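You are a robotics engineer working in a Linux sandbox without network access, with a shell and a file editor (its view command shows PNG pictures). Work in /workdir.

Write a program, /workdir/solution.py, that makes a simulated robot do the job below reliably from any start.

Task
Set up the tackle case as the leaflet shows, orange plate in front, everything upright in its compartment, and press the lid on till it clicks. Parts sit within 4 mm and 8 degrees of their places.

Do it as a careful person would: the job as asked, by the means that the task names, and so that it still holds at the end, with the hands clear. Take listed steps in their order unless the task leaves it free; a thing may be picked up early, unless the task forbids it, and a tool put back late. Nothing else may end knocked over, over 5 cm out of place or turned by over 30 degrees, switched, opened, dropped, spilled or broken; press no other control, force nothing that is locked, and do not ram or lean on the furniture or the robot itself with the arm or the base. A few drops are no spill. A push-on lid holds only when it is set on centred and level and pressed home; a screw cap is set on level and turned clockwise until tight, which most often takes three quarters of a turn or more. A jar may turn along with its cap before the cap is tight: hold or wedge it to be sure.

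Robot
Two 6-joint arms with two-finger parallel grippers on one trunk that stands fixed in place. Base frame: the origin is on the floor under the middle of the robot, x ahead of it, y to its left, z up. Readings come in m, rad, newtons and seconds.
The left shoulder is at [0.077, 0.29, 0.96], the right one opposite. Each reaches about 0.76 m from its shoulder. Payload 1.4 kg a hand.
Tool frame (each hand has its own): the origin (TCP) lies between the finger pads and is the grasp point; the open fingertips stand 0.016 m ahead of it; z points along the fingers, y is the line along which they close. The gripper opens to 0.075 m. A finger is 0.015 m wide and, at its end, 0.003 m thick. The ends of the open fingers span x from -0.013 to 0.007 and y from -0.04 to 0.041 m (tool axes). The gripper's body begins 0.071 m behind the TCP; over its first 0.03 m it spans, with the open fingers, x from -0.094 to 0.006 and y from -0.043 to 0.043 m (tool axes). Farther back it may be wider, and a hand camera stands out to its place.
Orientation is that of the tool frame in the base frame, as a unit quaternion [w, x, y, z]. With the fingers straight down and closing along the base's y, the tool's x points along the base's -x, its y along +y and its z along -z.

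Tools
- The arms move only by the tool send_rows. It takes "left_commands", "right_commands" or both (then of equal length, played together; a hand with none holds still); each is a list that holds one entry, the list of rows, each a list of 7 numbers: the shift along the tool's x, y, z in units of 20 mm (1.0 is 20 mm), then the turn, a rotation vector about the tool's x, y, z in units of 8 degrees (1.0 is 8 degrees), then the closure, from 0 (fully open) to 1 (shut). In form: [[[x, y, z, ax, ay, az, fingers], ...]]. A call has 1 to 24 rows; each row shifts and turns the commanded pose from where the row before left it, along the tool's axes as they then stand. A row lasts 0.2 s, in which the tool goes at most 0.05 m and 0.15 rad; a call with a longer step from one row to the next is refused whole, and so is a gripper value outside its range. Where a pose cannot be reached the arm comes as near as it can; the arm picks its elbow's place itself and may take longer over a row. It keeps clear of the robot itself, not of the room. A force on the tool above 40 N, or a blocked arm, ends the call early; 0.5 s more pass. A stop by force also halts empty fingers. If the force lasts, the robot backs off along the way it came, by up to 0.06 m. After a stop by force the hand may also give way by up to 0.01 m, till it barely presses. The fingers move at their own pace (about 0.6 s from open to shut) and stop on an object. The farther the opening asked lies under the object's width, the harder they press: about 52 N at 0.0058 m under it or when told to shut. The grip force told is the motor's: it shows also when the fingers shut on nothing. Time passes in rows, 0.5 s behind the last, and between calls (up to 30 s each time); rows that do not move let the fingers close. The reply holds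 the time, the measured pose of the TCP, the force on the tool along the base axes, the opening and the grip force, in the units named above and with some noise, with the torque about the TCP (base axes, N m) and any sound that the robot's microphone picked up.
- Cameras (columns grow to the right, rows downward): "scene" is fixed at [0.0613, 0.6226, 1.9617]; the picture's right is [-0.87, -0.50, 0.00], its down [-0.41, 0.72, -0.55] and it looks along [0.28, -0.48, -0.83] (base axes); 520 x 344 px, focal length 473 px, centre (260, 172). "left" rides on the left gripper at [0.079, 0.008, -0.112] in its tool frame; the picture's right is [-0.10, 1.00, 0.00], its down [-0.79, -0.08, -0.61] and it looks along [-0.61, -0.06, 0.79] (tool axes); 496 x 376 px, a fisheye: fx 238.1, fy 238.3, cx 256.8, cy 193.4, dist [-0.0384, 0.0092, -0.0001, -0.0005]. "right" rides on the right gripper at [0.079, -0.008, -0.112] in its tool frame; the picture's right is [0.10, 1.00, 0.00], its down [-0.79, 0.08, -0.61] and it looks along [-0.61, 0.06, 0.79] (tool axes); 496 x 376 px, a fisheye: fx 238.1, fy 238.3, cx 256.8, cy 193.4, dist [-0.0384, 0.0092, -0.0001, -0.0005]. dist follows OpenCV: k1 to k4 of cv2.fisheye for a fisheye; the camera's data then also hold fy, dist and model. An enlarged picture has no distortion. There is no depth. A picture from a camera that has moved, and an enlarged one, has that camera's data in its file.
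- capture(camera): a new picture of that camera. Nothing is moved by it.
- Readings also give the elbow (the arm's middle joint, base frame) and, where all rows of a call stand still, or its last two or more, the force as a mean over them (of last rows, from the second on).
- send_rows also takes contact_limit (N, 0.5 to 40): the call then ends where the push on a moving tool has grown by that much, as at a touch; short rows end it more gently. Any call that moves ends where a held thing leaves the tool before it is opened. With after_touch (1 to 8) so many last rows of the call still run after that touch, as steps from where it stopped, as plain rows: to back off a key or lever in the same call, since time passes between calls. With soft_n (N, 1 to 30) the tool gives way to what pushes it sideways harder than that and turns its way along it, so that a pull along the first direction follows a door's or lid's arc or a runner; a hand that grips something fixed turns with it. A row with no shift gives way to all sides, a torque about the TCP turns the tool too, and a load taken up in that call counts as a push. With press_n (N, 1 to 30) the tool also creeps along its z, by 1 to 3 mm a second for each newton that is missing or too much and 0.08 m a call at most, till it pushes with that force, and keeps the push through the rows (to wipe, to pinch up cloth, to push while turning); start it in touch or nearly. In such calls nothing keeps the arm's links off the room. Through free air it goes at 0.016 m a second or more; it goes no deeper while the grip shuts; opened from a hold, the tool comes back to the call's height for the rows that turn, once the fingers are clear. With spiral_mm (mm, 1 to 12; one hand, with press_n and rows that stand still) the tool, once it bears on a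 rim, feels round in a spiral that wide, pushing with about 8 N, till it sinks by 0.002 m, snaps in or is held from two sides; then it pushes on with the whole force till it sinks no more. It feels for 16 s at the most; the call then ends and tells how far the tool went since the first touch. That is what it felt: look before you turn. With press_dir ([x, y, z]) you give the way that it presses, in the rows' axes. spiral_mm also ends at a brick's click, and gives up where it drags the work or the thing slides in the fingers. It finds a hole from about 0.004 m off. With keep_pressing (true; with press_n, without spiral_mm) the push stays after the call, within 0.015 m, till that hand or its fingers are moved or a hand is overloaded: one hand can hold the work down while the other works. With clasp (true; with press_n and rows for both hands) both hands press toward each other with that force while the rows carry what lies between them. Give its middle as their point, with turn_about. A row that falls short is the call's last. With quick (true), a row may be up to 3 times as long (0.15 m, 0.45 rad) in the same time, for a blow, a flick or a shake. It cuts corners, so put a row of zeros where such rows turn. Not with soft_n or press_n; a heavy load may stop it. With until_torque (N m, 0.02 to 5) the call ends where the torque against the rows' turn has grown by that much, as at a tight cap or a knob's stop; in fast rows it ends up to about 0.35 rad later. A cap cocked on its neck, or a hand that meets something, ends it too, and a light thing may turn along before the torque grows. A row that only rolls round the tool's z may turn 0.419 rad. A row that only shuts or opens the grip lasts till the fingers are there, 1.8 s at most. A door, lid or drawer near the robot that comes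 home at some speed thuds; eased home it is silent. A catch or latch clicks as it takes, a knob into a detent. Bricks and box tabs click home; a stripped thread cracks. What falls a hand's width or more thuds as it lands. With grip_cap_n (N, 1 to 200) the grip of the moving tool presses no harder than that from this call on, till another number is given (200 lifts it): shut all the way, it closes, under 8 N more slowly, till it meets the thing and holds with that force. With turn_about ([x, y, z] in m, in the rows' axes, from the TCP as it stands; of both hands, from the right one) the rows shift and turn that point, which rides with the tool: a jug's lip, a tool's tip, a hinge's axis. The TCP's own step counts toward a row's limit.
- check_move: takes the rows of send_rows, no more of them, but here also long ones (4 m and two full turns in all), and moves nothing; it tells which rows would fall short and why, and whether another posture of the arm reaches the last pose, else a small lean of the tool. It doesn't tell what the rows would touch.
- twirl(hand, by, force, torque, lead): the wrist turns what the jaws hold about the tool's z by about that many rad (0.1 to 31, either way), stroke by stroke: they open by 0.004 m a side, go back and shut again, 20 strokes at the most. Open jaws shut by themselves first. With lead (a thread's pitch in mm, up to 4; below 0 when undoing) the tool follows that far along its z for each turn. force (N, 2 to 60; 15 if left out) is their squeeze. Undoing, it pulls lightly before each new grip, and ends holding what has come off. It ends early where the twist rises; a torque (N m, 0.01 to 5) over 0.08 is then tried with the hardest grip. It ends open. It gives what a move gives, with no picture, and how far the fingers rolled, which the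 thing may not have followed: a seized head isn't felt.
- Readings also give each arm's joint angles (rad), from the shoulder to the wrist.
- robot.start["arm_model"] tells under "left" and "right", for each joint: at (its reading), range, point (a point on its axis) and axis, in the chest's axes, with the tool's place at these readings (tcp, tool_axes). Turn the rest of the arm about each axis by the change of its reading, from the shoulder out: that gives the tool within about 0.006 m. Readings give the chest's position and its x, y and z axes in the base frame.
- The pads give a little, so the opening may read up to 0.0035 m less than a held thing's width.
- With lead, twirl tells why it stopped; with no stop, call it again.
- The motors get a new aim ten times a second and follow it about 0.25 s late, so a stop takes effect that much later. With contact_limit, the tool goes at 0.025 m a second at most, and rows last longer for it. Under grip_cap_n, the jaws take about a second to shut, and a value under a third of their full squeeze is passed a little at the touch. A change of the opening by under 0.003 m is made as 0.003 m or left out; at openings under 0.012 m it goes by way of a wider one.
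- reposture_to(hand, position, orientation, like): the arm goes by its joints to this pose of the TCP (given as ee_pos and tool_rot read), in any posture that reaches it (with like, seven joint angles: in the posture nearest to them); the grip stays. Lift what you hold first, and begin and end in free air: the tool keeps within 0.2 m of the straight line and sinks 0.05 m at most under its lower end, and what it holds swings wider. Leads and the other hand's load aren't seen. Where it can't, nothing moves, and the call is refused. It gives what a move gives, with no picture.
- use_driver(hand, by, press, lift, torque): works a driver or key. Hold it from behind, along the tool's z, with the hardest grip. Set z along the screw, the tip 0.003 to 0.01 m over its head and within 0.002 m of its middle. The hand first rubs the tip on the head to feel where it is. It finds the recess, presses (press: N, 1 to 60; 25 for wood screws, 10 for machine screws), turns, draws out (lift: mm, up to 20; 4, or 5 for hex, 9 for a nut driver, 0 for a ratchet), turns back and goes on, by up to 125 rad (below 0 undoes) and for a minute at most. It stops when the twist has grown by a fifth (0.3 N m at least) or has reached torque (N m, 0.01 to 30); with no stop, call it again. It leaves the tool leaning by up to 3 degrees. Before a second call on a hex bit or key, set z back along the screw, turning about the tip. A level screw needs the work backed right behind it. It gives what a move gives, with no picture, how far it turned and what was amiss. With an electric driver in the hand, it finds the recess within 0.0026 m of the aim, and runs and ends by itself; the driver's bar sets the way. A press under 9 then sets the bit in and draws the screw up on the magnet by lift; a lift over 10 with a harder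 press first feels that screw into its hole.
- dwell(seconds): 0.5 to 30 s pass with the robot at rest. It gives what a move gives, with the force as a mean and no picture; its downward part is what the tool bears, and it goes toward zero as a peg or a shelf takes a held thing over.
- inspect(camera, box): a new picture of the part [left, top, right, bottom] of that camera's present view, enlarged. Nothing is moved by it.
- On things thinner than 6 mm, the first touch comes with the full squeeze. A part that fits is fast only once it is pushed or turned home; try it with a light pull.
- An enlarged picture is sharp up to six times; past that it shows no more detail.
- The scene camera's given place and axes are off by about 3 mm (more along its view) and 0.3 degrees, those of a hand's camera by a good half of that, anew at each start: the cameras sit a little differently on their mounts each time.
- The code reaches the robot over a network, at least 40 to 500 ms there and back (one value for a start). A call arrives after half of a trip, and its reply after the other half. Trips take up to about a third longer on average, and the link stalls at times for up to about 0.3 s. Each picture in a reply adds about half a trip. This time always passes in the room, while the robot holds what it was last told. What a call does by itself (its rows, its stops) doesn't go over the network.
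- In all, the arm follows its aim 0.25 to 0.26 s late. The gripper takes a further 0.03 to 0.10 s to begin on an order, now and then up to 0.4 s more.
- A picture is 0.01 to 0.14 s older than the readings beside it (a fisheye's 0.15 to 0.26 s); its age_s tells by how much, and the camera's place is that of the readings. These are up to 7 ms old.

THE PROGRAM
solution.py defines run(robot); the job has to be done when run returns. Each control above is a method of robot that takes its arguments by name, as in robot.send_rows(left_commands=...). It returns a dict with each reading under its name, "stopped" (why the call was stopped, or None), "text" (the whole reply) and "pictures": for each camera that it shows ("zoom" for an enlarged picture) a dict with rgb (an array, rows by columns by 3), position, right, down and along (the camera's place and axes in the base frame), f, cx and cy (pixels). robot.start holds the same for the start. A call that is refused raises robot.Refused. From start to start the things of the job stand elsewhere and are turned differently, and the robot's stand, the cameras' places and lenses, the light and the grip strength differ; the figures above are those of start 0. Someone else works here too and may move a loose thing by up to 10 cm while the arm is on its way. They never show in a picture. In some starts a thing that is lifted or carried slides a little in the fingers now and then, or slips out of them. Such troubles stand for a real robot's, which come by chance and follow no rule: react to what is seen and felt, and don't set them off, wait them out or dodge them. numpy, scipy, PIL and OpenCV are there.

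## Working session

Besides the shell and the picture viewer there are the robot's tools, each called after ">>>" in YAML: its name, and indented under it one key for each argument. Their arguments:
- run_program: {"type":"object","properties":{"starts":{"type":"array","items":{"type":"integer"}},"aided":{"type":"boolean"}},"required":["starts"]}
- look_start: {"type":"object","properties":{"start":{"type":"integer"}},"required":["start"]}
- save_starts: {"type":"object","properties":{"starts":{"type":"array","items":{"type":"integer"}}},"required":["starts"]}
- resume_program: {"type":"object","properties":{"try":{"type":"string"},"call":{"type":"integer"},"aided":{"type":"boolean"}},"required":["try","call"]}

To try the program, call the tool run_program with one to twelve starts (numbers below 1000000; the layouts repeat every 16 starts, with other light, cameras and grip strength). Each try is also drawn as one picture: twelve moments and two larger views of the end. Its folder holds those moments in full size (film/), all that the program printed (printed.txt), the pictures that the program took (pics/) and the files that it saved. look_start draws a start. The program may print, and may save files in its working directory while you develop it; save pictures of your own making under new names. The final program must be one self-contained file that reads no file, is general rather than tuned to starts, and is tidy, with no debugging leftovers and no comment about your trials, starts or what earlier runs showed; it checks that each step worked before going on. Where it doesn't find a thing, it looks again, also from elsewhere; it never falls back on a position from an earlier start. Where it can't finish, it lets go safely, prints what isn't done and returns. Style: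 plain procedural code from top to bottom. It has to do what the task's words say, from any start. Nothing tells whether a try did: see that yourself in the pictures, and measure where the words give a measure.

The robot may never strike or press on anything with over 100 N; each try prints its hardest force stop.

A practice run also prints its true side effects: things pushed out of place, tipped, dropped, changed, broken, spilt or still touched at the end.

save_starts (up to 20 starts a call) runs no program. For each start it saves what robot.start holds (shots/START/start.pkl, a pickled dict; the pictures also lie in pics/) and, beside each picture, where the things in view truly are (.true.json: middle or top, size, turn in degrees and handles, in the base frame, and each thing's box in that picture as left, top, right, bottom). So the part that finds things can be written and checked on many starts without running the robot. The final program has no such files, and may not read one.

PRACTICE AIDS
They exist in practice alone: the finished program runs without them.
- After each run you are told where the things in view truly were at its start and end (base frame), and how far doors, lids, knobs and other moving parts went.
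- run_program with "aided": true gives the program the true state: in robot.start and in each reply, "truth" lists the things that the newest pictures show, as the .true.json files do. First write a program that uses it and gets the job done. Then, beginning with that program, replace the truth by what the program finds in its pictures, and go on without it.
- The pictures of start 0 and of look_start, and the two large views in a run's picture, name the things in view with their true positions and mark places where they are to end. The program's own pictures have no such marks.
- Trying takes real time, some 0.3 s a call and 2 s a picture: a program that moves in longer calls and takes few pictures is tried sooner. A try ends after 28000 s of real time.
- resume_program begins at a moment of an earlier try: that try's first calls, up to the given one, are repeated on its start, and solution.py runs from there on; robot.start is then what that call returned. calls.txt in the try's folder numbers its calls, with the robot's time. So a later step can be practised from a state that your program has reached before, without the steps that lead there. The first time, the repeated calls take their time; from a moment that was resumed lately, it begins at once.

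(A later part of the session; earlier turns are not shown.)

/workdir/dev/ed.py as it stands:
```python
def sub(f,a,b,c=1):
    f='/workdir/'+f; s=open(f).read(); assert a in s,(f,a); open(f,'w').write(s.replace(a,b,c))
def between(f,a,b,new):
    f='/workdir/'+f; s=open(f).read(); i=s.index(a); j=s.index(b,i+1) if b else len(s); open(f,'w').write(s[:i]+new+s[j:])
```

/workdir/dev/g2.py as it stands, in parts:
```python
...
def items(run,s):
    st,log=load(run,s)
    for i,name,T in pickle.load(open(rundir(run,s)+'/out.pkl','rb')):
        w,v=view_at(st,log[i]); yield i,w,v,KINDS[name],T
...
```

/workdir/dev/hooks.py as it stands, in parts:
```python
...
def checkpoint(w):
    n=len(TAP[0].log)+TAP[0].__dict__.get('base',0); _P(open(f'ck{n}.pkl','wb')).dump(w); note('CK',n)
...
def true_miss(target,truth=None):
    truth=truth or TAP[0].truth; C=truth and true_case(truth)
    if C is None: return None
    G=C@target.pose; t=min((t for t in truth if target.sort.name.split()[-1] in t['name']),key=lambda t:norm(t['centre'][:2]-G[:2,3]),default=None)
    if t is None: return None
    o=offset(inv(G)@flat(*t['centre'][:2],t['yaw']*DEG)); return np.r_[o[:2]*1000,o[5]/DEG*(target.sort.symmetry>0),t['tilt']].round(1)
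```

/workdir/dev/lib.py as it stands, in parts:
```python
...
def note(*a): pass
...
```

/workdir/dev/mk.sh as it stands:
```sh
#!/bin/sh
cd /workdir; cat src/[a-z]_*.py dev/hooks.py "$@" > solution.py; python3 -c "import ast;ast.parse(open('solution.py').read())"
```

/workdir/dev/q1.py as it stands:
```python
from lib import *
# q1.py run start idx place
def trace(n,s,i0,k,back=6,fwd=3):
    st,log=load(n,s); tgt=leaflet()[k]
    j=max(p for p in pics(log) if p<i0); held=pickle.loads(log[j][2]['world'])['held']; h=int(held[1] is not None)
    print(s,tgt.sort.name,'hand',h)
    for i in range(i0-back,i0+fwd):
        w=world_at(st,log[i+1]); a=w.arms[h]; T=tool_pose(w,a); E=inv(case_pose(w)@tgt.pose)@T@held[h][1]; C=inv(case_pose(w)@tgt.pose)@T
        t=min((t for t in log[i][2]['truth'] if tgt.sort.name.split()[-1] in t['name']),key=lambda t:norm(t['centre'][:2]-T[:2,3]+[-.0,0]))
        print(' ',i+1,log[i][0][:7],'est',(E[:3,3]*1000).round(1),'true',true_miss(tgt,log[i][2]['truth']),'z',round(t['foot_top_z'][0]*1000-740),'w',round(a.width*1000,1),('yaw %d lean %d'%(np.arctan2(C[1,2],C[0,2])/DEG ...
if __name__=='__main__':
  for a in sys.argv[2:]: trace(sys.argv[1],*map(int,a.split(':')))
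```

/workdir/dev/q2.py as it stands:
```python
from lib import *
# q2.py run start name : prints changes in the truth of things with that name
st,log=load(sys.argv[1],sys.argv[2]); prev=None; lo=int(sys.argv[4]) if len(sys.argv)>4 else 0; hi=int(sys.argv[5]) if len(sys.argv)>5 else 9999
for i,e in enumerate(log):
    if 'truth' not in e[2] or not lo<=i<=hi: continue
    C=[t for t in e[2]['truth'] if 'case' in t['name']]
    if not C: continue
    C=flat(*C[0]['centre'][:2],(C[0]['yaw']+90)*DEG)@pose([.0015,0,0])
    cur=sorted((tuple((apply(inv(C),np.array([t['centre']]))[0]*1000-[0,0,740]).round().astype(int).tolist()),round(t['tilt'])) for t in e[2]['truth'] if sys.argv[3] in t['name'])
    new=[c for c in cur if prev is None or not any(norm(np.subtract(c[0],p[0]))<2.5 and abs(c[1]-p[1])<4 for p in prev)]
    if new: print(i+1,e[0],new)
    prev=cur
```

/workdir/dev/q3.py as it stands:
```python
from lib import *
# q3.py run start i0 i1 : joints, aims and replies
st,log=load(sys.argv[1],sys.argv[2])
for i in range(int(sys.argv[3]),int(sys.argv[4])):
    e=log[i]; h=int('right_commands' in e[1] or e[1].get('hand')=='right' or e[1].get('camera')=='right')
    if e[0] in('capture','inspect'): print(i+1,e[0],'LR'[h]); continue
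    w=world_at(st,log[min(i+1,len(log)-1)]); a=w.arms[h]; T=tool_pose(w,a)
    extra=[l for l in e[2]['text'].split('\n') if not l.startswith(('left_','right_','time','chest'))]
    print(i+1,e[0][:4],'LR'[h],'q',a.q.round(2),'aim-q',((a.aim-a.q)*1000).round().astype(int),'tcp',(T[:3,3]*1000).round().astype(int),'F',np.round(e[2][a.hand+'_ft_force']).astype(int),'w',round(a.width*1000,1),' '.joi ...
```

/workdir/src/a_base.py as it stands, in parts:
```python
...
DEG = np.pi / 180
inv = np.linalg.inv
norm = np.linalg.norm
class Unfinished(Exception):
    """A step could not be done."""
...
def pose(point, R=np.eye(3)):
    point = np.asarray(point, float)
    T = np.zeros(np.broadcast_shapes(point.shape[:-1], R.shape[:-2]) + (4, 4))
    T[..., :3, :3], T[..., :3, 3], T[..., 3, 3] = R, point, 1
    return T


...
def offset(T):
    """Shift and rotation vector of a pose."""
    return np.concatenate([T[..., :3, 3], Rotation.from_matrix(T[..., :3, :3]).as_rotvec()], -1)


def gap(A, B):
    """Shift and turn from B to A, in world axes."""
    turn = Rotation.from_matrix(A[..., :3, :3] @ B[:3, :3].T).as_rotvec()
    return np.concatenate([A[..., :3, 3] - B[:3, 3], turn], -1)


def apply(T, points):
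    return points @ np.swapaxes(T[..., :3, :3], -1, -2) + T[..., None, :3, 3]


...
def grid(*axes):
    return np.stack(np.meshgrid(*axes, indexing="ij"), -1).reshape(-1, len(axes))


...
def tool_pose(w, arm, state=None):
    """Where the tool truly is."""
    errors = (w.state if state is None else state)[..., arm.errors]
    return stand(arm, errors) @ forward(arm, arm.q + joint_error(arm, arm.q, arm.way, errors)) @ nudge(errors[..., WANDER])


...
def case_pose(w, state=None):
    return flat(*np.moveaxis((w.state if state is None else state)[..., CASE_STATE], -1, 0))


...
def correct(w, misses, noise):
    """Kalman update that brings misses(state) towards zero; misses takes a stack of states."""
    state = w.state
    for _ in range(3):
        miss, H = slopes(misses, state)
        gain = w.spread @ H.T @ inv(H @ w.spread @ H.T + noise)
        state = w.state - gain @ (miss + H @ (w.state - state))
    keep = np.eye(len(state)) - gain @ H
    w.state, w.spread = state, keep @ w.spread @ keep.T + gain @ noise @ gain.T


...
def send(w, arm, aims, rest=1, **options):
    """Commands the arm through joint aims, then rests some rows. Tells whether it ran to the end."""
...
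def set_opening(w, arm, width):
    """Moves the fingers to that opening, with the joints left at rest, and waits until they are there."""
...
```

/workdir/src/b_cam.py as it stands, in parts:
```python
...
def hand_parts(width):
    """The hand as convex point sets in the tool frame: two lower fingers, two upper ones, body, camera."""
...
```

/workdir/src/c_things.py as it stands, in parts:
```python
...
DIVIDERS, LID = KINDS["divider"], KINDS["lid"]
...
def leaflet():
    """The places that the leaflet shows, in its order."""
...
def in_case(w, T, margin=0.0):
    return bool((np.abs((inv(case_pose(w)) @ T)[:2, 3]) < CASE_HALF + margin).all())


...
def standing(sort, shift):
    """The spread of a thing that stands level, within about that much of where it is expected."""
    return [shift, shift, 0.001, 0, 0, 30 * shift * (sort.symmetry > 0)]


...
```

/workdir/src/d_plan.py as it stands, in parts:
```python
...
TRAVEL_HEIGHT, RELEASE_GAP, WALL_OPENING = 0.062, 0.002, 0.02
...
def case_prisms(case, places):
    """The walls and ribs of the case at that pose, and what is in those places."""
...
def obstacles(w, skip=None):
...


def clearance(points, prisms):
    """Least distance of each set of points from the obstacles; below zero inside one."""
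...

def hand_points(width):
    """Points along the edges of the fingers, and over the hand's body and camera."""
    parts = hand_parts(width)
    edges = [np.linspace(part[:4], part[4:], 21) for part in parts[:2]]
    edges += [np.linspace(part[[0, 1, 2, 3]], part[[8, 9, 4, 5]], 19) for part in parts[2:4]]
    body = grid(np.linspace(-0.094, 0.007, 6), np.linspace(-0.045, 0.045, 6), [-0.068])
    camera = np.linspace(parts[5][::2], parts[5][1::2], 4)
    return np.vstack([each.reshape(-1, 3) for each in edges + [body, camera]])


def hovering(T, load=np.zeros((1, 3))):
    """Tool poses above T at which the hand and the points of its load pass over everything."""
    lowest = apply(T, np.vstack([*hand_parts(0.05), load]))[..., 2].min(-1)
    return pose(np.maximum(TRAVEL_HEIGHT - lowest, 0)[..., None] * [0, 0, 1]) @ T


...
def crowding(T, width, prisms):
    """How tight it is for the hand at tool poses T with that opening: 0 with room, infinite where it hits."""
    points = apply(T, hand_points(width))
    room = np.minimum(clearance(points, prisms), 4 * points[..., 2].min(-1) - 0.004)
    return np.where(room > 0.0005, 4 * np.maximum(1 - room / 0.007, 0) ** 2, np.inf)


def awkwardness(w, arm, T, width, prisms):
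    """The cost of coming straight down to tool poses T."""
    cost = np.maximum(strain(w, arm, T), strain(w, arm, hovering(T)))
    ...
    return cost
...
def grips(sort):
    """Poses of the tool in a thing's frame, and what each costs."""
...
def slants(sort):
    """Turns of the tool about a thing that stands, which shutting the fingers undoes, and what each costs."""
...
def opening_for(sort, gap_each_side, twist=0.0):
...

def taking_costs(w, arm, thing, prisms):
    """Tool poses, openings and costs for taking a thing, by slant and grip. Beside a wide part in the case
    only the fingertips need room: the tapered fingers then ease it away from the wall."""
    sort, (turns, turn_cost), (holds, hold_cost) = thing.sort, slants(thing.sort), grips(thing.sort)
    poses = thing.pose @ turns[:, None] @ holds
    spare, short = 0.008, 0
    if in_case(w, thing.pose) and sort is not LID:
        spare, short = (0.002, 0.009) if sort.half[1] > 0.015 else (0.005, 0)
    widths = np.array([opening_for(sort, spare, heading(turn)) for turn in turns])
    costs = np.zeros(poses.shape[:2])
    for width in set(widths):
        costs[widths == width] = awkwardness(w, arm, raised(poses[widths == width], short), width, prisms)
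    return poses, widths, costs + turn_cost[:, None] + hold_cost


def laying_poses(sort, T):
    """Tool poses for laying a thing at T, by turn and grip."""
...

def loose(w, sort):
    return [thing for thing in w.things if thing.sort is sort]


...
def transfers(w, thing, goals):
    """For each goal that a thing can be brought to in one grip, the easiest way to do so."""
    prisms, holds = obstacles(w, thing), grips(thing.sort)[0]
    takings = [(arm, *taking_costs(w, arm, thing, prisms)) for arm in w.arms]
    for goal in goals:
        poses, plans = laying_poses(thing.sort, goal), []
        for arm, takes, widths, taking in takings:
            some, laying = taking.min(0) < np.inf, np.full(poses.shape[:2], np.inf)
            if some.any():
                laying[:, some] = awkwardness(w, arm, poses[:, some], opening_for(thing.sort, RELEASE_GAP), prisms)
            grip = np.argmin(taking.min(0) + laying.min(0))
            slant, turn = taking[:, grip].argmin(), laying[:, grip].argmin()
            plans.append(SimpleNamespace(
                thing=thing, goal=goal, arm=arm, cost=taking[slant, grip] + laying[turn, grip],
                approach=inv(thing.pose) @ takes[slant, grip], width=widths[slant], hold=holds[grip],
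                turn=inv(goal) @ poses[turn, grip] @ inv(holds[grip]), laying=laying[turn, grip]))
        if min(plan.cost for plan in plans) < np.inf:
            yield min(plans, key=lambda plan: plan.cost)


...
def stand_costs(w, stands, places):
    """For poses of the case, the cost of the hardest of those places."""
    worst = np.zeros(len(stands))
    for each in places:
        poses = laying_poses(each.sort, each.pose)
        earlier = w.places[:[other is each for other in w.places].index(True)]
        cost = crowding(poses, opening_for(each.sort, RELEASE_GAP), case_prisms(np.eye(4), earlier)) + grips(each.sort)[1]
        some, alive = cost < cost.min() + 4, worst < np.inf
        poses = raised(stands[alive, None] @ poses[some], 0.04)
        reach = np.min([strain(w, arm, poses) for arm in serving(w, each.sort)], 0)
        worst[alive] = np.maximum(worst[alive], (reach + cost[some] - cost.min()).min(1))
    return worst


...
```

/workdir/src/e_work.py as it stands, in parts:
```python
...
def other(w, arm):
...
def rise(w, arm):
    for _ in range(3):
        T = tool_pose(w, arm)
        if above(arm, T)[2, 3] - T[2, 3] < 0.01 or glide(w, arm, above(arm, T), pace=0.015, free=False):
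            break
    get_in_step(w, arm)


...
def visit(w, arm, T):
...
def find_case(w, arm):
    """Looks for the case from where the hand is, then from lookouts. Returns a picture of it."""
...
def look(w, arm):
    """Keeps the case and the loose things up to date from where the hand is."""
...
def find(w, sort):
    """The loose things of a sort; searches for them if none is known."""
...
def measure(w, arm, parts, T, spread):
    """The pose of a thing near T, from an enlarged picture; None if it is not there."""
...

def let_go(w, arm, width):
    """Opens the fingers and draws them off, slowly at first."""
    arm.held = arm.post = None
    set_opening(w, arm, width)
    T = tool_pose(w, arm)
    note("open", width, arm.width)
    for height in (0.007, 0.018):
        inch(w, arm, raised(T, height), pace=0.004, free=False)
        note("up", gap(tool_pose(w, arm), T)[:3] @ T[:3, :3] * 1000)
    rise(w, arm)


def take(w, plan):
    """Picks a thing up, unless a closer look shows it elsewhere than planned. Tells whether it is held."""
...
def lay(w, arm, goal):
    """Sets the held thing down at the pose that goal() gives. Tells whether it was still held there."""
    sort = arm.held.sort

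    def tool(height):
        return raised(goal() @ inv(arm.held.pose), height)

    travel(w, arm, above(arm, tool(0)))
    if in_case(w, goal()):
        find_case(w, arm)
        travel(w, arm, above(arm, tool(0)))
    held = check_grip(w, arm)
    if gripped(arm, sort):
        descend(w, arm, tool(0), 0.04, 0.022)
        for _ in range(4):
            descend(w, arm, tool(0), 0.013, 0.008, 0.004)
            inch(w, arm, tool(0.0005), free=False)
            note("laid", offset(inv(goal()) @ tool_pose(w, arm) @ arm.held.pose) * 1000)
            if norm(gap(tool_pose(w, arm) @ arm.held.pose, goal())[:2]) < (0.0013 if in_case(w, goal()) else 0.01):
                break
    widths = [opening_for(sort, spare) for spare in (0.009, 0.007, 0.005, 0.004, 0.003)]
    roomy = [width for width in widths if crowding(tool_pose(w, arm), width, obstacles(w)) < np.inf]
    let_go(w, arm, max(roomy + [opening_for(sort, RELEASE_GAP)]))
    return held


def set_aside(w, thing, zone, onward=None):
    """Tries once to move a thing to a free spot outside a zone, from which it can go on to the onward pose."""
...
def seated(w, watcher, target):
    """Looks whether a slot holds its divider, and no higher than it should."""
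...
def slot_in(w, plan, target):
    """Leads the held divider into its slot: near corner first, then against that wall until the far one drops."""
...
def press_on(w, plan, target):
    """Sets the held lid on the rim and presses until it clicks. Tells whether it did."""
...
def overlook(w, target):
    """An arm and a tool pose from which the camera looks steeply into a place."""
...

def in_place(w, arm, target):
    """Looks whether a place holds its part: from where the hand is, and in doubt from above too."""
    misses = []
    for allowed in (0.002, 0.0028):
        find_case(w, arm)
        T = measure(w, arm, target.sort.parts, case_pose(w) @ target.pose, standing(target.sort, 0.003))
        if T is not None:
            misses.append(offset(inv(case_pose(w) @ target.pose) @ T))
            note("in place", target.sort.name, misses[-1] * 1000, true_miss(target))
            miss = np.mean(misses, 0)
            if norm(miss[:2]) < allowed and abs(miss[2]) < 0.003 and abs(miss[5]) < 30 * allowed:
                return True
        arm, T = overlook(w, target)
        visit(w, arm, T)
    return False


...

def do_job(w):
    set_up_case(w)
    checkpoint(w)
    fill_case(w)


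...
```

```bash
cd /workdir; cat > /tmp/e.py <<'EOF'
import sys; sys.path.insert(0,'dev')
from ed import *
between('src/d_plan.py','def hand_points','def hovering','''def finger_points(width):
    """Points along the edges of the fingers and over their outer faces."""
    parts = hand_parts(width)
    edges = [np.linspace(part[:4], part[4:], 21) for part in parts[:2]]
    edges += [np.linspace(part[[0, 1, 2, 3]], part[[8, 9, 4, 5]], 13) for part in parts[2:4]]
    faces = [np.linspace(edge[::2, 1], edge[::2, 3], 10)[1:-1] for edge in edges]
    return np.vstack([each.reshape(-1, 3) for each in edges + faces])


def body_points():
    """Points over the front of the hand's body and round its camera."""
    camera = hand_parts(0)[5].reshape(-1, 2, 3)[[3, 1, 0, 2]]
    ring = np.vstack([np.linspace(a, b, int(norm(b[0] - a[0]) / 0.008) + 2) for a, b in zip(camera, camera[1:])])
    return np.vstack([np.linspace(ring[:, 0], ring[:, 1], 6).reshape(-1, 3),
                      grid(np.linspace(-0.094, 0.007, 12), np.linspace(-0.045, 0.045, 11), [-0.068])])


''')
between('src/d_plan.py','''    points = apply(T, hand_points(width))''','''    return np.where(room > 0.0005''','''    fingers, body = apply(T, finger_points(width)), apply(T, body_points())
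    lowest = np.minimum(fingers[..., 2].min(-1), body[..., 2].min(-1))
    room = np.min([clearance(fingers, prisms), clearance(body, prisms) - 0.005, 4 * lowest - 0.004], 0)
''')
between('src/e_work.py','def let_go','''    T = tool_pose(w, arm)''','''def let_go(w, arm, width):
    """Opens the fingers, but not so far that they wedge between walls, and draws them off slowly."""
    shut, arm.held, arm.post = arm.width, None, None
    set_opening(w, arm, width)
    if arm.width < width - 0.0006:
        note("wedged", width, arm.width)
        set_opening(w, arm, max(arm.width - 0.0025, shut + 0.002))
''')
sub('src/e_work.py','''    note("open", width, arm.width)\n''','')
sub('src/e_work.py','''        note("up", gap(tool_pose(w, arm), T)[:3] @ T[:3, :3] * 1000)\n''','''    note("up", width, gap(tool_pose(w, arm), T)[:3] @ T[:3, :3] * 1000)\n''')
sub('src/e_work.py','obstacles(w)) < np.inf]','obstacles(w)) < 3]')
sub('src/a_base.py','''    for _ in range(3):
        send(w, arm, [arm.q''','''    for _ in range(4):
        send(w, arm, [arm.q''')
EOF
python3 /tmp/e.py; grep -n hand_points src/*.py dev/*.py; cat > dev/p4.py <<'EOF'
from p1 import *
C=np.eye(4); pl=leaflet()
for k in (0,6,8,9,12,14):
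    p=pl[k]; P=laying_poses(p.sort,p.pose); H,c=grips(p.sort); cost=crowding(P,opening_for(p.sort,RELEASE_GAP),case_prisms(C,pl[:k]))
    lean=np.round(np.arccos(-H[:,2,2])/DEG*np.sign(H[:,0,2]*-H[:,0,0]+1e-9)).astype(int); out={}
    for l,x in zip(lean,cost.min(0)): out[int(l)]=round(min(out.get(l,np.inf),float(x)),1)
    print(p.sort.name,dict(sorted(out.items())))
EOF
python3 dev/p4.py; time python3 dev/p1.py | cut -c1-200
```

```text
dev/p2.py:4:    each=w.places[i]; poses=laying_poses(each.sort,each.pose); pts=apply(poses,hand_points(opening_for(each.sort,.003)))
divider {-20: inf, -10: inf, 0: 2.0, 10: 0.7, 15: 0.2, 20: 0.0, 25: 0.0, 30: 0.0, 35: 0.1, 40: 0.6, 45: 0.4, 48: 0.7, 51: 0.9, 54: 1.6, 57: 2.6, 60: 3.1}
gold lure {-20: inf, -10: 1.4, 0: 1.3, 10: 1.2, 15: 1.1, 20: 1.1, 25: 1.1, 30: 1.0, 35: 0.7, 40: 1.1, 45: 1.3, 48: 2.0, 51: 2.0, 54: 2.9, 57: inf, 60: inf}
green pot {-20: inf, -10: inf, 0: inf, 10: 2.0, 15: 1.7, 20: 1.3, 25: 1.4, 30: 1.6, 35: 2.7, 40: inf, 45: inf, 48: inf, 51: inf, 54: inf, 57: inf, 60: inf}
spool {-20: inf, -10: inf, 0: inf, 10: inf, 15: 2.8, 20: 2.4, 25: 2.7, 30: 3.1, 35: 3.4, 40: inf, 45: inf, 48: inf, 51: inf, 54: inf, 57: inf, 60: inf}
red bobber {-20: inf, -10: inf, 0: 3.1, 10: 0.6, 15: 0.6, 20: 0.1, 25: 0.0, 30: 0.2, 35: 1.1, 40: 1.7, 45: 1.7, 48: 1.8, 51: 2.6, 54: inf, 57: inf, 60: inf}
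pink weight {-20: inf, -10: inf, 0: inf, 10: 1.7, 15: 0.7, 20: 0.3, 25: 0.2, 30: 0.6, 35: 1.3, 40: 2.9, 45: inf, 48: inf, 51: inf, 54: inf, 57: inf, 60: inf}
0 [([0.46, -0.14, 0.0], 1, 0.0), ('r', [-3.0, -4.0], 11, 0.9)] 14.3
1 [([0.51, -0.0, 0.0], 2, 1.2), ('l', [-3.0, 4.0], 11, 1.4)] 13.9
2 [([0.46, -0.0, 0.0], 2, 0.3), ('r', [3.0, 11.0], 23, 6.5), ('l', [-3.0, 4.0], 29, 0.9)] 13.9
3 [([0.44, -0.12, 0.0], 3, 0.0), ('r', [-3.0, -4.0], 11, 0.9)] 13.1
4 [([0.48, -0.0, 0.0], 1, 0.4), ('l', [-9.0, 4.0], 11, 2.1)] 17.8
5 [([0.43, -0.08, 0.0], 2, 0.0), ('r', [-3.0, -4.0], 11, 1.0)] 15.9
6 [([0.49, -0.16, 0.0], 2, 0.3), ('r', [-3.0, -4.0], 11, 0.9)] 13.9
7 [None, None, ([0.52, 0.16, 0.0], 6, 6.5), ('l', [-6.0, 14.0], 11, 3.4)] 21.8
8 [([0.44, 0.02, 0.0], 2, 0.3), ('l', [-3.0, 4.0], 11, 1.4)] 14.3
9 [([0.43, -0.06, 0.0], 2, 0.1), ('r', [3.0, 10.0], 29, 3.3)] 14.8
10 [([0.46, -0.0, 0.0], 3, 0.3), ('l', [-3.0, 4.0], 11, 1.9)] 18.9
11 [([0.48, -0.08, 0.0], 2, 0.4), ('r', [-3.0, -4.0], 11, 0.9)] 18.7
12 [([0.49, -0.12, 0.0], 1, 0.4), ('r', [-3.0, -4.0], 11, 0.9)] 17.3
13 [([0.46, -0.14, 0.0], 2, 0.0), ('r', [3.0, 4.0], 28, 1.9), ('r', [-3.0, 3.0], 11, 0.9)] 17.1
14 [([0.49, -0.1, 0.0], 1, 0.5), ('r', [-3.0, -4.0], 11, 0.9)] 16.6
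15 [([0.44, -0.06, 0.0], 2, 0.2), ('r', [-3.0, -4.0], 11, 0.9)] 14.1
real	4m17.002s
user	7m40.514s
sys	0m5.633s
```

```bash
cd /workdir; dev/mk.sh
```

```text
(no output)
```

>>> run_program:
  starts: [0,6,8,9]
  aided: true

```text
start 0: the program ran to its end; ended at 1428 s after 785 calls; force stops 0; side effects: tk weight b is still touched; picture: runs/032_start0/film.png
truly, at the start (base frame, m): tackle case middle [0.569, -0.122, 0.761], turned -84.0 degrees; divider middle [0.369, -0.329, 0.766], turned -89.0 degrees; divider middle [0.37, -0.365, 0.766], turned -89.0 degrees; divider middle [0.37, -0.401, 0.766], turned -89.0 degrees; divider middle [0.371, -0.437, 0.766], turned -89.0 degrees; divider middle [0.371, -0.473, 0.766], turned -89.0 degrees; divider middle [0.372, -0.509, 0.766], turned -89.0 degrees; gold jigging lure middle [0.381, 0.325, 0.748], turned 135.0 degrees; teal jigging lure middle [0.329, -0.002, 0.748], turned -88.0 degrees; green bait pot middle [0.472, 0.097, 0.752], turned 74.0 degrees; blue line spool middle [0.506, 0.224, 0.749], turned 178.0 degrees; blue line spool middle [0.414, -0.159, 0.749], turned -84.0 degrees; black bait pot middle [0.435, 0.166, 0.752], turned -60.0 degrees; red bobber middle [0.326, -0.161, 0.757], turned -110.0 degrees; yellow bobber middle [0.612, 0.193, 0.757], turned 51.0 degrees; pink depth weight middle [0.636, 0.101, 0.755], turned 165.0 degrees
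truly, at the end (base frame, m): tackle case middle [0.488, -0.156, 0.761], turned -90.0 degrees; divider middle [0.429, -0.225, 0.762], turned -90.0 degrees; divider middle [0.428, -0.157, 0.762], turned -90.0 degrees; divider middle [0.428, -0.088, 0.762], turned -90.0 degrees; divider middle [0.49, -0.225, 0.762], turned -90.0 degrees; divider middle [0.55, -0.156, 0.762], turned -90.0 degrees; divider middle [0.489, -0.087, 0.762], turned -90.0 degrees; gold jigging lure middle [0.55, -0.088, 0.752], turned -89.0 degrees; teal jigging lure middle [0.551, -0.225, 0.752], turned -92.0 degrees; green bait pot middle [0.489, -0.053, 0.756], turned 30.0 degrees; blue line spool middle [0.49, -0.188, 0.753], turned 119.0 degrees; blue line spool middle [0.488, -0.126, 0.753], turned -98.0 degrees; black bait pot middle [0.49, -0.259, 0.756], turned -104.0 degrees; red bobber middle [0.429, -0.053, 0.761], turned -49.0 degrees; yellow bobber middle [0.428, -0.122, 0.761], turned 66.0 degrees; pink depth weight middle [0.429, -0.19, 0.759], turned 89.0 degrees
Not done: no purple weight was found

start 6: the program ran to its end; ended at 1050 s after 713 calls; force stops 0; side effects: none; picture: runs/032_start6/film.png
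truly, at the start (base frame, m): tackle case middle [0.544, -0.104, 0.761], turned -90.0 degrees; divider middle [0.345, -0.329, 0.766], turned -84.0 degrees; divider middle [0.348, -0.365, 0.766], turned -84.0 degrees; divider middle [0.352, -0.401, 0.766], turned -84.0 degrees; divider middle [0.356, -0.437, 0.766], turned -84.0 degrees; divider middle [0.359, -0.472, 0.766], turned -84.0 degrees; divider middle [0.363, -0.508, 0.766], turned -84.0 degrees; gold jigging lure middle [0.581, 0.333, 0.748], turned 44.0 degrees; teal jigging lure middle [0.399, -0.065, 0.748], turned 83.0 degrees; green bait pot middle [0.59, 0.155, 0.752], turned -113.0 degrees; blue line spool middle [0.414, 0.18, 0.749], turned 137.0 degrees; blue line spool middle [0.31, -0.238, 0.749], turned 169.0 degrees; black bait pot middle [0.406, -0.179, 0.752], turned -73.0 degrees; red bobber middle [0.366, 0.11, 0.757], turned -96.0 degrees; yellow bobber middle [0.393, 0.042, 0.757], turned -89.0 degrees; pink depth weight middle [0.734, 0.142, 0.755], turned -55.0 degrees
truly, at the end (base frame, m): tackle case middle [0.478, -0.153, 0.761], turned -90.0 degrees; divider middle [0.419, -0.221, 0.762], turned -90.0 degrees; divider middle [0.418, -0.152, 0.762], turned -90.0 degrees; divider middle [0.418, -0.084, 0.762], turned -90.0 degrees; divider middle [0.479, -0.221, 0.762], turned -90.0 degrees; divider middle [0.479, -0.084, 0.762], turned -90.0 degrees; divider middle [0.54, -0.152, 0.762], turned -90.0 degrees; gold jigging lure middle [0.54, -0.086, 0.752], turned -89.0 degrees; teal jigging lure middle [0.54, -0.222, 0.752], turned -90.0 degrees; green bait pot middle [0.477, -0.049, 0.756], turned -98.0 degrees; blue line spool middle [0.482, -0.183, 0.753], turned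 76.0 degrees; blue line spool middle [0.479, -0.122, 0.753], turned 63.0 degrees; black bait pot middle [0.477, -0.256, 0.756], turned -73.0 degrees; red bobber middle [0.419, -0.049, 0.761], turned -141.0 degrees; yellow bobber middle [0.419, -0.119, 0.761], turned -135.0 degrees; pink depth weight middle [0.418, -0.187, 0.759], turned -59.0 degrees

start 8: the program ran to its end; ended at 787 s after 491 calls; force stops 0; side effects: none; picture: runs/032_start8/film.png
truly, at the start (base frame, m): tackle case middle [0.574, 0.047, 0.761], turned -86.0 degrees; divider middle [0.423, -0.224, 0.766], turned -90.0 degrees; divider middle [0.423, -0.26, 0.766], turned -90.0 degrees; divider middle [0.422, -0.296, 0.766], turned -90.0 degrees; divider middle [0.422, -0.332, 0.766], turned -90.0 degrees; divider middle [0.422, -0.368, 0.766], turned -90.0 degrees; divider middle [0.422, -0.404, 0.766], turned -90.0 degrees; gold jigging lure middle [0.726, 0.476, 0.748], turned 139.0 degrees; teal jigging lure middle [0.387, 0.245, 0.748], turned 72.0 degrees; green bait pot middle [0.42, 0.076, 0.752], turned 112.0 degrees; blue line spool middle [0.699, 0.288, 0.749], turned 148.0 degrees; blue line spool middle [0.422, -0.069, 0.749], turned 157.0 degrees; black bait pot middle [0.503, 0.402, 0.752], turned -4.0 degrees; red bobber middle [0.445, -0.162, 0.757], turned -60.0 degrees; yellow bobber middle [0.427, 0.367, 0.757], turned -153.0 degrees; pink depth weight middle [0.716, 0.153, 0.755], turned 18.0 degrees
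truly, at the end (base frame, m): tackle case middle [0.45, 0.026, 0.761], turned -89.0 degrees; divider middle [0.389, 0.093, 0.762], turned -89.0 degrees; divider middle [0.512, 0.028, 0.762], turned -89.0 degrees; divider middle [0.452, -0.042, 0.762], turned -89.0 degrees; divider middle [0.391, -0.044, 0.762], turned -89.0 degrees; divider middle [0.391, 0.025, 0.762], turned -89.0 degrees; divider middle [0.45, 0.094, 0.762], turned -89.0 degrees; gold jigging lure middle [0.512, 0.094, 0.752], turned -89.0 degrees; teal jigging lure middle [0.515, -0.045, 0.752], turned -89.0 degrees; green bait pot middle [0.392, 0.461, 0.752], turned 158.0 degrees; blue line spool middle [0.699, 0.288, 0.749], turned 148.0 degrees; blue line spool middle [0.399, -0.498, 0.749], turned 98.0 degrees; black bait pot middle [0.503, 0.402, 0.752], turned -4.0 degrees; red bobber middle [0.445, -0.162, 0.757], turned -60.0 degrees; yellow bobber middle [0.427, 0.367, 0.757], turned -153.0 degrees; pink depth weight middle [0.716, 0.153, 0.755], turned 18.0 degrees
Not done: the teal lure could not be put in its place

start 9: the program ran to its end; ended at 859 s after 501 calls; force stops 0; side effects: none; picture: runs/032_start9/film.png
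truly, at the start (base frame, m): tackle case middle [0.563, -0.063, 0.761], turned 98.0 degrees; divider middle [0.428, -0.272, 0.766], turned -94.0 degrees; divider middle [0.425, -0.308, 0.766], turned -94.0 degrees; divider middle [0.422, -0.344, 0.766], turned -94.0 degrees; divider middle [0.42, -0.38, 0.766], turned -94.0 degrees; divider middle [0.417, -0.416, 0.766], turned -94.0 degrees; divider middle [0.414, -0.452, 0.766], turned -94.0 degrees; gold jigging lure middle [0.729, 0.24, 0.748], turned -27.0 degrees; teal jigging lure middle [0.612, 0.133, 0.748], turned 178.0 degrees; green bait pot middle [0.581, 0.321, 0.752], turned 98.0 degrees; blue line spool middle [0.444, 0.367, 0.749], turned 95.0 degrees; blue line spool middle [0.387, -0.121, 0.749], turned 88.0 degrees; black bait pot middle [0.595, 0.201, 0.752], turned 66.0 degrees; red bobber middle [0.384, -0.008, 0.757], turned 1.0 degrees; yellow bobber middle [0.503, 0.212, 0.757], turned 87.0 degrees; pink depth weight middle [0.453, 0.144, 0.755], turned 19.0 degrees
truly, at the end (base frame, m): tackle case middle [0.439, -0.067, 0.761], turned -91.0 degrees; divider middle [0.501, -0.069, 0.762], turned -91.0 degrees; divider middle [0.442, 0.001, 0.762], turned -91.0 degrees; divider middle [0.379, -0.134, 0.762], turned -91.0 degrees; divider middle [0.44, -0.136, 0.762], turned -91.0 degrees; divider middle [0.381, 0.002, 0.762], turned -91.0 degrees; divider middle [0.38, -0.066, 0.762], turned -91.0 degrees; gold jigging lure middle [0.503, -0.001, 0.752], turned -92.0 degrees; teal jigging lure middle [0.501, -0.133, 0.752], turned -94.0 degrees; green bait pot middle [0.581, 0.321, 0.752], turned 98.0 degrees; blue line spool middle [0.444, 0.367, 0.749], turned 95.0 degrees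; blue line spool middle [0.35, 0.179, 0.749], turned 59.0 degrees; black bait pot middle [0.595, 0.201, 0.752], turned 66.0 degrees; red bobber middle [0.371, 0.31, 0.757], turned 45.0 degrees; yellow bobber middle [0.503, 0.212, 0.757], turned 87.0 degrees; pink depth weight middle [0.449, 0.15, 0.755], turned 8.0 degrees
Not done: the teal lure could not be put in its place
```

```bash
cd /workdir; for s in 8 9; do echo == $s; awk '/pack teal/{f=1} f' runs/032_start$s/notes.txt | head -26 | cut -c1-110; done; echo == 0; awk '/purple/{f=1} f' runs/032_start0/notes.txt | head -30 | cut -c1-110
```

```text
== 8
437 pack teal lure left [0.389 0.243] 2.7
442 measure 0.98 0.83 0.93
445 measure 0.98 0.79 0.89
448 sunk [-0.7 -1.  -1.   1.  -1.5 -1.5]
449 width 0.0204
455 measure 0.98 0.57 0.57
455 grip [ -0.2  -0.    0.2  -2.1   1.3 -14.1]
461 laid [ 0.9  0.1  1.5  8.1 -5.4 -2.3]
464 up 0.03 [ -6.9  -0.8 -10.4]
467 measure 0.93 0.82 0.92
467 in place teal lure [ 3.4  1.1 -0.  -0.   0.  -1.4] [ 3.2  1.4 -0.1  0. ]
472 measure 0.98 0.86 0.89
472 in place teal lure [ 2.9  1.2 -0.8 -0.  -0.  -0.7] [ 3.2  1.4 -0.1  0. ]
== 9
448 pack teal lure right [0.54  0.129] 5.6
454 measure 0.94 0.77 0.61
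457 measure 0.87 0.53 0.4
460 sunk [-0.5 -0.5 -0.5  0.  -1.  -0.1]
461 width 0.0205
467 measure 0.89 0.36 0.4
467 grip [ 4.1  0.1  1.6 -0.4  2.   2.4]
473 laid [-0.409  0.388  0.642  0.882  0.963 -0.14 ]
477 wedged 0.028 0.0259
480 up 0.028 [-15.1  -1.6 -11.7]
483 measure 0.89 0.53 0.5
483 in place teal lure [ -3.9   1.5   0.5   0.    0.  -31.3] [-4.4  0.4 -3.   0. ]
486 measure 0.94 0.87 0.89
486 in place teal lure [ -5.1   1.   -0.4  -0.   -0.  -45.8] [-4.4  0.4 -3.   0. ]
== 0
671 aside purple weight left [0.59  0.345] [0.411 0.25 ] 7 0.5432
676 measure 0.71 1 0.98
679 measure 0.8 1 0.99
682 sunk [-0.8 -0.3 -0.1 -1.   2.4 -2.8]
683 width 0.024
686 measure 0.94 0.6 1
686 grip [-0.3 -0.1  1.3 -1.  -0.5  0.4]
692 laid [-0.1  0.   0.7 -3.   5.  -1.7]
695 up 0.044 [ -7.2  -0.2 -17.2]
697 pack purple weight right [0.412 0.251] 4.5
703 measure 0.75 1 1
706 measure 0.83 1 1
709 sunk [2.4 0.  0.  3.3 3.5 5.6]
710 width 0.0237
717 measure 0.95 0.68 1
717 grip [-0.6  0.5  1.3 -2.5  0.2  0.9]
723 laid [-0.6 -2.1  1.8 -4.6  4.1  1.7]
727 laid [-0.1  0.4  0.7  6.3  1.6  1.7]
731 wedged 0.03 0.0269
734 up 0.03 [-12.4   0.7 -12. ]
737 measure 0.06 0.36 0
741 measure 0 1 0
```

```bash
cd /workdir; python3 dev/q1.py 32 8:461:7 9:473:7; python3 dev/q3.py 32 8 459 466 | cut -c1-110; python3 dev/q3.py 32 8 472 491 | cut -c1-110
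```

```text
8 teal lure hand 0
  456 send_ro est [ 1.1  1.  40.2] true [ 3.2  1.4 -0.1  0. ] z 43 w 20.4 
  457 send_ro est [ 1.1  0.9 23.4] true [ 3.2  1.4 -0.1  1. ] z 26 w 20.4 
  458 send_ro est [ 0.8  0.5 14.1] true [ 3.2  1.4 -0.1  0. ] z 18 w 20.4 
  459 send_ro est [ 0.3 -0.4  9.1] true [ 2.2  0.4 -0.1  0. ] z 12 w 20.4 
  460 send_ro est [1.1 0.2 7.3] true [ 3.2  1.4 -0.1  1. ] z 11 w 20.4 
  461 send_ro est [1.1 0.1 1.3] true [ 3.2  1.4 -0.1  1. ] z 4 w 20.4 
  462 send_ro est [ 1.2  0.  -0.4] true [ 3.2  1.4 -0.1  0. ] z 4 w 30.3 yaw 1 lean 35
  463 send_ro est [1.8 0.1 2.6] true [ 3.2  1.4 -0.1  0. ] z 4 w 30.6 
  464 send_ro est [ 0.7 -1.1 12. ] true [ 3.2  1.4 -0.1  0. ] z 4 w 30.6 
9 teal lure hand 1
  468 send_ro est [-2.5 -0.7 37.1] true [-2.4  0.1 -1.6  0. ] z 42 w 20.5 
  469 send_ro est [-3.1  0.5 20.9] true [-3.5  1.1 -1.6  0. ] z 26 w 20.5 
  470 send_ro est [-4.6 -0.1 11.3] true [-4.4  0.1 -1.6  0. ] z 16 w 20.5 
  471 send_ro est [-4.2 -0.   6.6] true [-4.5  1.1 -1.6  0. ] z 11 w 20.5 
  472 send_ro est [-4.6  1.7  2.2] true [-4.5  3.1 -1.6  1. ] z 7 w 20.5 
  473 send_ro est [-4.5  0.3 -1. ] true [-4.5  1.1 -1.6  0. ] z 4 w 20.5 
  474 send_ro est [-4.9 -0.1  0.4] true [-4.5  1.4 -2.   0. ] z 4 w 25.6 yaw 179 lean 51
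  475 send_ro est [-5.3 -0.3  0.9] true [-4.5  1.4 -2.   0. ] z 4 w 25.7 
  476 send_ro est [-5.1 -0.5  0.8] true [-4.5  1.4 -2.   0. ] z 4 w 25.9 
460 send L q [-0.57  1.19  0.84  0.74  0.47  0.92] aim-q [  8  16  18 -28   3   0] tcp [516 -45  31] F [-4  3 
461 send L q [-0.57  1.19  0.86  0.71  0.47  0.92] aim-q [ -3 -12  18 -13   3   0] tcp [516 -45  25] F [ 4 -2 
462 send L q [-0.57  1.19  0.88  0.7   0.48  0.92] aim-q [ -3 -40  18   7   3   0] tcp [515 -45  23] F [ 7 -3 
463 send L q [-0.57  1.18  0.87  0.7   0.48  0.92] aim-q [ -3 -57  18  20  -8   0] tcp [515 -45  26] F [ 3 -2 
464 send L q [-0.57  1.17  0.86  0.73  0.48  0.92] aim-q [  5 -74 -70 122   4   8] tcp [514 -44  36] F [-2  1 
465 send L q [-0.57  1.13  0.77  0.87  0.47  0.92] aim-q [  2 -39  28 -14   5   5] tcp [515 -45  77] F [-1  0 
466 capture L
473 send R q [ 0.53  0.93  0.93  0.92  0.   -0.04] aim-q [  8  -3  40 -26  -1  -3] tcp [517 -45 119] F [2 0 1]
474 capture L
475 send R q [0.51 0.68 0.85 1.3  0.02 0.02] aim-q [  3 -32  29 -10  10  11] tcp [463 -80 251] F [-1  0 -2] w 
476 capture R
477 send R q [ 0.52  0.72  1.37  0.65 -0.   -0.04] aim-q [  7  10  22 -23  -2  -3] tcp [487 -63 111] F [-2  0 
478 capture R
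479 send R q [ 0.52  0.72  1.37  0.64  0.01 -0.04] aim-q [ -3  11  -2 -12   8   3] tcp [489 -62 108] F [-3 -2 
480 capture R
481 send R q [ 0.52  0.73  1.36  0.65  0.   -0.04] aim-q [-3  9  0 -1 -6  0] tcp [491 -62 109] F [-4 -2 -1] w 
482 capture R
483 send R q [ 0.52  0.73  1.35  0.65  0.01 -0.04] aim-q [ 3  8  6 -6  0 -1] tcp [493 -62 111] F [-4 -3  0] w 
484 capture R
485 send R q [ 0.52  0.73  1.34  0.66  0.01 -0.03] aim-q [  6   6  28 -21   0   4] tcp [492 -61 111] F [0 0 2]
486 capture R
487 send R q [ 0.52  0.73  1.34  0.66  0.   -0.04] aim-q [  7  -9  30 -23  -2  -3] tcp [492 -61 110] F [2 1 2]
488 capture R
489 send R q [ 0.52  0.73  1.35  0.65  0.01 -0.04] aim-q [  7   6  19 -20   7   9] tcp [492 -62 109] F [ 0 -1 
490 capture R
491 send R q [ 0.52  0.73  1.35  0.65  0.01 -0.04] aim-q [-967 -768  509  475  -60 -284] tcp [492 -62 110] F [
```

```bash
cd /workdir; cat > /tmp/e.py <<'EOF'
import sys; sys.path.insert(0,'dev')
from ed import *
between('src/d_plan.py','def taking_costs','''    widths = np.array''','''def taking_costs(w, arm, thing, prisms):
    """Tool poses, openings and costs for taking a thing, by slant and grip. Beside a part in the case
    only the fingertips need room: the tapered fingers then ease it away from the wall."""
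    sort, (turns, turn_cost), (holds, hold_cost) = thing.sort, slants(thing.sort), grips(thing.sort)
    poses = thing.pose @ turns[:, None] @ holds
    spare, short = 0.008, 0
    if in_case(w, thing.pose) and sort is not LID:
        spare, short = (0.002 if sort.half[1] > 0.015 else 0.003), 0.009
''')
sub('src/d_plan.py','''def loose(w, sort):''','''def packing_costs(sort):
    """What each grip costs for laying a part in the case, where leaning fingers lack room and spoil the view."""
    lean = np.arccos(-grips(sort)[0][:, 2, 2]) / DEG
    return np.zeros(len(lean)) if sort in (DIVIDERS, LID) else np.where(lean < 36, np.maximum(lean - 20, 0) / 10, np.inf)


def loose(w, sort):''')
between('src/d_plan.py','''            some, laying = taking.min(0)''','''            grip = np.argmin''','''            laying = np.zeros(poses.shape[:2]) + (packing_costs(thing.sort) if in_case(w, goal) else 0)
            some = taking.min(0) + laying[0] < np.inf
            if some.any():
                laying[:, some] += awkwardness(w, arm, poses[:, some], opening_for(thing.sort, RELEASE_GAP), prisms)
''')
sub('src/d_plan.py','''        cost = crowding(poses, opening_for(each.sort, RELEASE_GAP), case_prisms(np.eye(4), earlier)) + grips(each.sort)[1]
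''','''        cost = crowding(poses, opening_for(each.sort, RELEASE_GAP), case_prisms(np.eye(4), earlier))
        cost += grips(each.sort)[1] + packing_costs(each.sort)
''')
between('src/e_work.py','def let_go','''    T = tool_pose(w, arm)''','''def let_go(w, arm, width):
    """Opens the fingers, but not so far that they wedge between walls, and draws them off slowly."""
    least = 2 * arm.held.sort.half[1] + 0.001 if arm.held else 0
    arm.held = arm.post = None
    set_opening(w, arm, width)
    if arm.width < width - 0.0006:
        note("wedged", width, arm.width)
        set_opening(w, arm, max(arm.width - 0.0025, least))
''')
between('src/e_work.py','def in_place','def do_job','''def in_place(w, arm, target, allowed):
    """Looks whether a place holds its part: from where the hand is, and in doubt from above too."""
    misses = []
    for share in (0.7, 1):
        find_case(w, arm)
        T = measure(w, arm, target.sort.parts, case_pose(w) @ target.pose, standing(target.sort, 0.003))
        if T is not None:
            misses.append(offset(inv(case_pose(w) @ target.pose) @ T))
            note("in place", target.sort.name, misses[-1] * 1000, true_miss(target))
            miss = np.mean(misses, 0) / (share * allowed)
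            if norm(miss[:2]) < 1 and abs(miss[2]) < 1.5 and abs(miss[5]) < 32:
                return True
        if share < 1:
            arm, T = overlook(w, target)
            visit(w, arm, T)
    look(w, arm)
    return False


def pack(w, target):
    """Brings a part to its place, by way of a nearer spot if one grip will not do."""
    for attempt in range(10):
        goal, allowed = case_pose(w) @ target.pose, min(0.0027 + 0.0002 * attempt, 0.0035)
        things = find(w, target.sort)
        things = [thing for thing in things if in_case(w, thing.pose)] or things
        plans = [plan for thing in things for plan in transfers(w, thing, [goal]) if plan.cost < 16]
        plan = min(plans, key=lambda plan: plan.cost, default=None)
        note("pack", target.sort.name, plan and (plan.arm.hand, plan.thing.pose[:2, 3].round(3), round(plan.cost, 1),
             round(np.arccos(-plan.hold[2, 2]) / DEG)))
        if plan is None and in_case(w, things[0].pose) and target.sort not in (DIVIDERS, LID):
            target.filled = in_place(w, overlook(w, target)[0], target, 0.0035)
        if plan is None and not target.filled:
            set_aside(w, things[0], [], goal)
        elif plan and take(w, plan):
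            if target.sort is LID:
                target.filled = press_on(w, plan, target)
            elif target.sort is DIVIDERS:
                slot_in(w, plan, target)
                target.filled = seated(w, other(w, plan.arm), target)
            else:
                lay(w, plan.arm, lambda: case_pose(w) @ target.pose @ plan.turn)
                target.filled = in_place(w, plan.arm, target, allowed)
            if not target.filled:
                look(w, plan.arm)
        if target.filled:
            w.things = [thing for thing in w.things if norm(gap(thing.pose, goal)[:2]) > 0.015]
            checkpoint(w)
            return
    raise Unfinished(f"the {target.sort.name} could not be put in its place")


''')
EOF
python3 /tmp/e.py; dev/mk.sh; grep -h -e 'in place' runs/032_start[06]/notes.txt | cut -c1-110;  grep -h -e wedged -e STOP runs/032_start*/notes.txt
```

```text
354 in place gold lure [-0.2  1.1  0.6 -0.  -0.   0.5] [1.7 0.4 0.8 0. ]
389 in place teal lure [ -0.1   0.   -0.2   0.    0.  -29.7] [-0.3 -0.  -2.2  0. ]
417 in place green pot [ 0.453  0.463  0.255 -0.    -0.    -0.   ] [ 0.2 -0.2  0.   0. ]
445 in place spool [-0.8 -1.9 -0.2  0.   0.  -0. ] [-0.9 -2.2 -0.   0. ]
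448 in place spool [-1.3 -2.3  0.5  0.  -0.   0. ] [-0.9 -2.2 -0.   0. ]
505 in place spool [-0.6  3.1 -0.2 -0.   0.   0. ] [-0.3  3.8  0.   0. ]
508 in place spool [-0.5  3.3  0.3  0.   0.   0. ] [-0.3  3.8  0.   0. ]
538 in place spool [ 0.034  0.278 -0.372 -0.     0.    -0.   ] [-0.3 -0.2  0.   0. ]
579 in place black pot [ 0.379  0.571 -0.482  0.    -0.    -0.   ] [-0.5  0.4 -0.   0. ]
610 in place red bobber [ 0.503 -0.329  0.129  0.    -0.     0.   ] [ 1.1 -0.  -0.   0. ]
638 in place yellow bobber [-0.518 -0.42  -0.006  0.    -0.     0.   ] [-0.1 -0.   0.   0. ]
671 in place pink weight [ 0.4  1.5 -0.5  0.   0.  -0. ] [0.4 0.8 0.  0. ]
365 in place gold lure [ 0.9  0.5  0.8 -0.  -0.  13.2] [ 2.9 -0.   0.9  0. ]
400 in place teal lure [ 0.1 -0.5  0.2  0.   0.   3.4] [ 0.9 -0.4 -0.1  0. ]
435 in place green pot [-2.8  0.5 -0.2  0.   0.  -0. ] [-1.9 -0.1 -0.   0. ]
465 in place spool [-0.6 -1.7 -0.1  0.   0.  -0. ] [-0.1 -1.8  0.   0. ]
493 in place spool [ 2.1  1.3 -0.1 -0.   0.  -0. ] [2.5 1.5 0.  0. ]
496 in place spool [ 2.   1.2  0.   0.  -0.  -0. ] [2.5 1.5 0.  0. ]
526 in place black pot [-1.2 -0.6 -1.   0.  -0.  -0. ] [-2.9 -0.2 -0.   0. ]
554 in place red bobber [ 0.556 -0.009  0.009  0.     0.     0.   ] [ 1.2  0.5 -0.   0. ]
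586 in place yellow bobber [ 0.34  -0.477  0.297  0.    -0.     0.   ] [ 0.8 -0.5 -0.   0. ]
645 in place pink weight [-1.5 -0.3 -0.3  0.   0.  -0. ] [-0.5  0.1 -0.   0. ]
679 in place purple weight [-0.34  -0.951 -0.515 -0.    -0.    -0.   ] [-0.1 69.1 -0.   0. ]
573 wedged 0.043 0.0422
665 wedged 0.032 0.0307
731 wedged 0.03 0.0269
669 wedged 0.03 0.0288
477 wedged 0.028 0.0259
```

```bash
cd /workdir; sed -n '/^448 CK/,/^508 in/p' runs/032_start0/notes.txt | tail -14 | cut -c1-100; python3 dev/q1.py 32 0:499:10 0:439:9 6:487:10
```

```text
472 up 0.064 [ -6.   -0.2 -18.7]
474 pack spool right [0.36  0.249] 4.5
480 measure 1 1 0.85
483 measure 1 1 0.86
486 sunk [-1.8 -0.5 -1.   3.9 -1.6  5.7]
487 width 0.0451
493 measure 1 0.74 0.59
493 grip [ 0.6  0.4  1.1  0.7 -2.2 -0.2]
499 laid [ 0.3  0.2  1.4  0.4 -0.6  3.2]
502 up 0.05 [-10.4   0.2 -15.2]
505 measure 1 0.49 0.74
505 in place spool [-0.6  3.1 -0.2 -0.   0.   0. ] [-0.3  3.8  0.   0. ]
508 measure 0.99 0.95 0.85
508 in place spool [-0.5  3.3  0.3  0.   0.   0. ] [-0.3  3.8  0.   0. ]
0 spool hand 1
  494 send_ro est [-0.2  0.1 37.8] true [ 1.1 -0.2  0.   0. ] z 44 w 45.1 
  495 send_ro est [-0.4  0.2 19.5] true [ 0.1 -0.2  0.   0. ] z 26 w 45.1 
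  496 send_ro est [-0.5 -0.6 12.1] true [ 0.1 -1.2  0.   0. ] z 18 w 45.1 
  497 send_ro est [-0.1 -0.2  6.4] true [ 0.1 -0.2  0.   0. ] z 12 w 45.1 
  498 send_ro est [0.8 0.2 4. ] true [ 1.1 -0.2  0.   0. ] z 10 w 45.1 
  499 send_ro est [-0.3 -0.2  0.3] true [ 0.1 -0.2  0.   0. ] z 6 w 45.1 
  500 send_ro est [0.  1.1 0.5] true [-0.3  3.8  0.   0. ] z 4 w 50.2 yaw 0 lean 34
  501 send_ro est [0.9 1.5 8.1] true [-0.3  3.8  0.   0. ] z 4 w 50.2 
  502 send_ro est [-0.1  1.3 18.9] true [-0.3  3.8  0.   0. ] z 4 w 50.2 
0 spool hand 1
  434 send_ro est [-0.6  0.5 38.3] true [-0.9  0.1 -0.   0. ] z 43 w 44.5 
  435 send_ro est [ 1.   1.1 22.3] true [ 1.1  1.1 -0.   0. ] z 27 w 44.5 
  436 send_ro est [-0.1  0.6 12.1] true [ 0.1  1.1 -0.   0. ] z 17 w 44.5 
  437 send_ro est [2.2 0.5 8.7] true [ 2.1  0.1 -0.   0. ] z 13 w 44.5 
  438 send_ro est [ 0.4 -0.4  4.5] true [ 0.1  0.1 -0.   0. ] z 9 w 44.5 
  439 send_ro est [ 0.1 -0.5 -0.4] true [-0.9  0.1 -0.   0. ] z 4 w 44.5 
  440 send_ro est [ 0.1 -0.5 -0.2] true [-0.9 -1.2 -0.   0. ] z 4 w 49.6 yaw 0 lean 19
  441 send_ro est [ 0.4 -0.6  6.5] true [-0.9 -2.2 -0.   0. ] z 4 w 49.6 
  442 send_ro est [-1.3 -1.7 15.2] true [-0.9 -2.2 -0.   0. ] z 4 w 49.6 
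6 spool hand 1
  482 send_ro est [-0.3 -0.2 38.6] true [0.7 0.2 0.  0. ] z 44 w 44.0 
  483 send_ro est [-0.9  0.1 17.8] true [-0.3  0.2  0.   0. ] z 22 w 44.0 
  484 send_ro est [-0.3  0.4 11.1] true [-0.3  0.2  0.   1. ] z 16 w 44.0 
  485 send_ro est [0.3 0.3 6.9] true [0.7 0.2 0.  1. ] z 12 w 44.0 
  486 send_ro est [ 1.3 -0.5  3.7] true [ 0.7 -0.8  0.   1. ] z 8 w 44.0 
  487 send_ro est [ 1.5  0.1 -0.4] true [1.7 0.2 0.  1. ] z 4 w 44.0 
  488 send_ro est [ 1.7  2.7 -0. ] true [1.5 0.5 0.  0. ] z 4 w 50.4 yaw 0 lean 29
  489 send_ro est [2.4 3.1 7.5] true [1.5 0.5 0.  0. ] z 4 w 50.4 
  490 send_ro est [ 2.5  3.2 18.8] true [2.5 1.5 0.  0. ] z 4 w 50.4 
```

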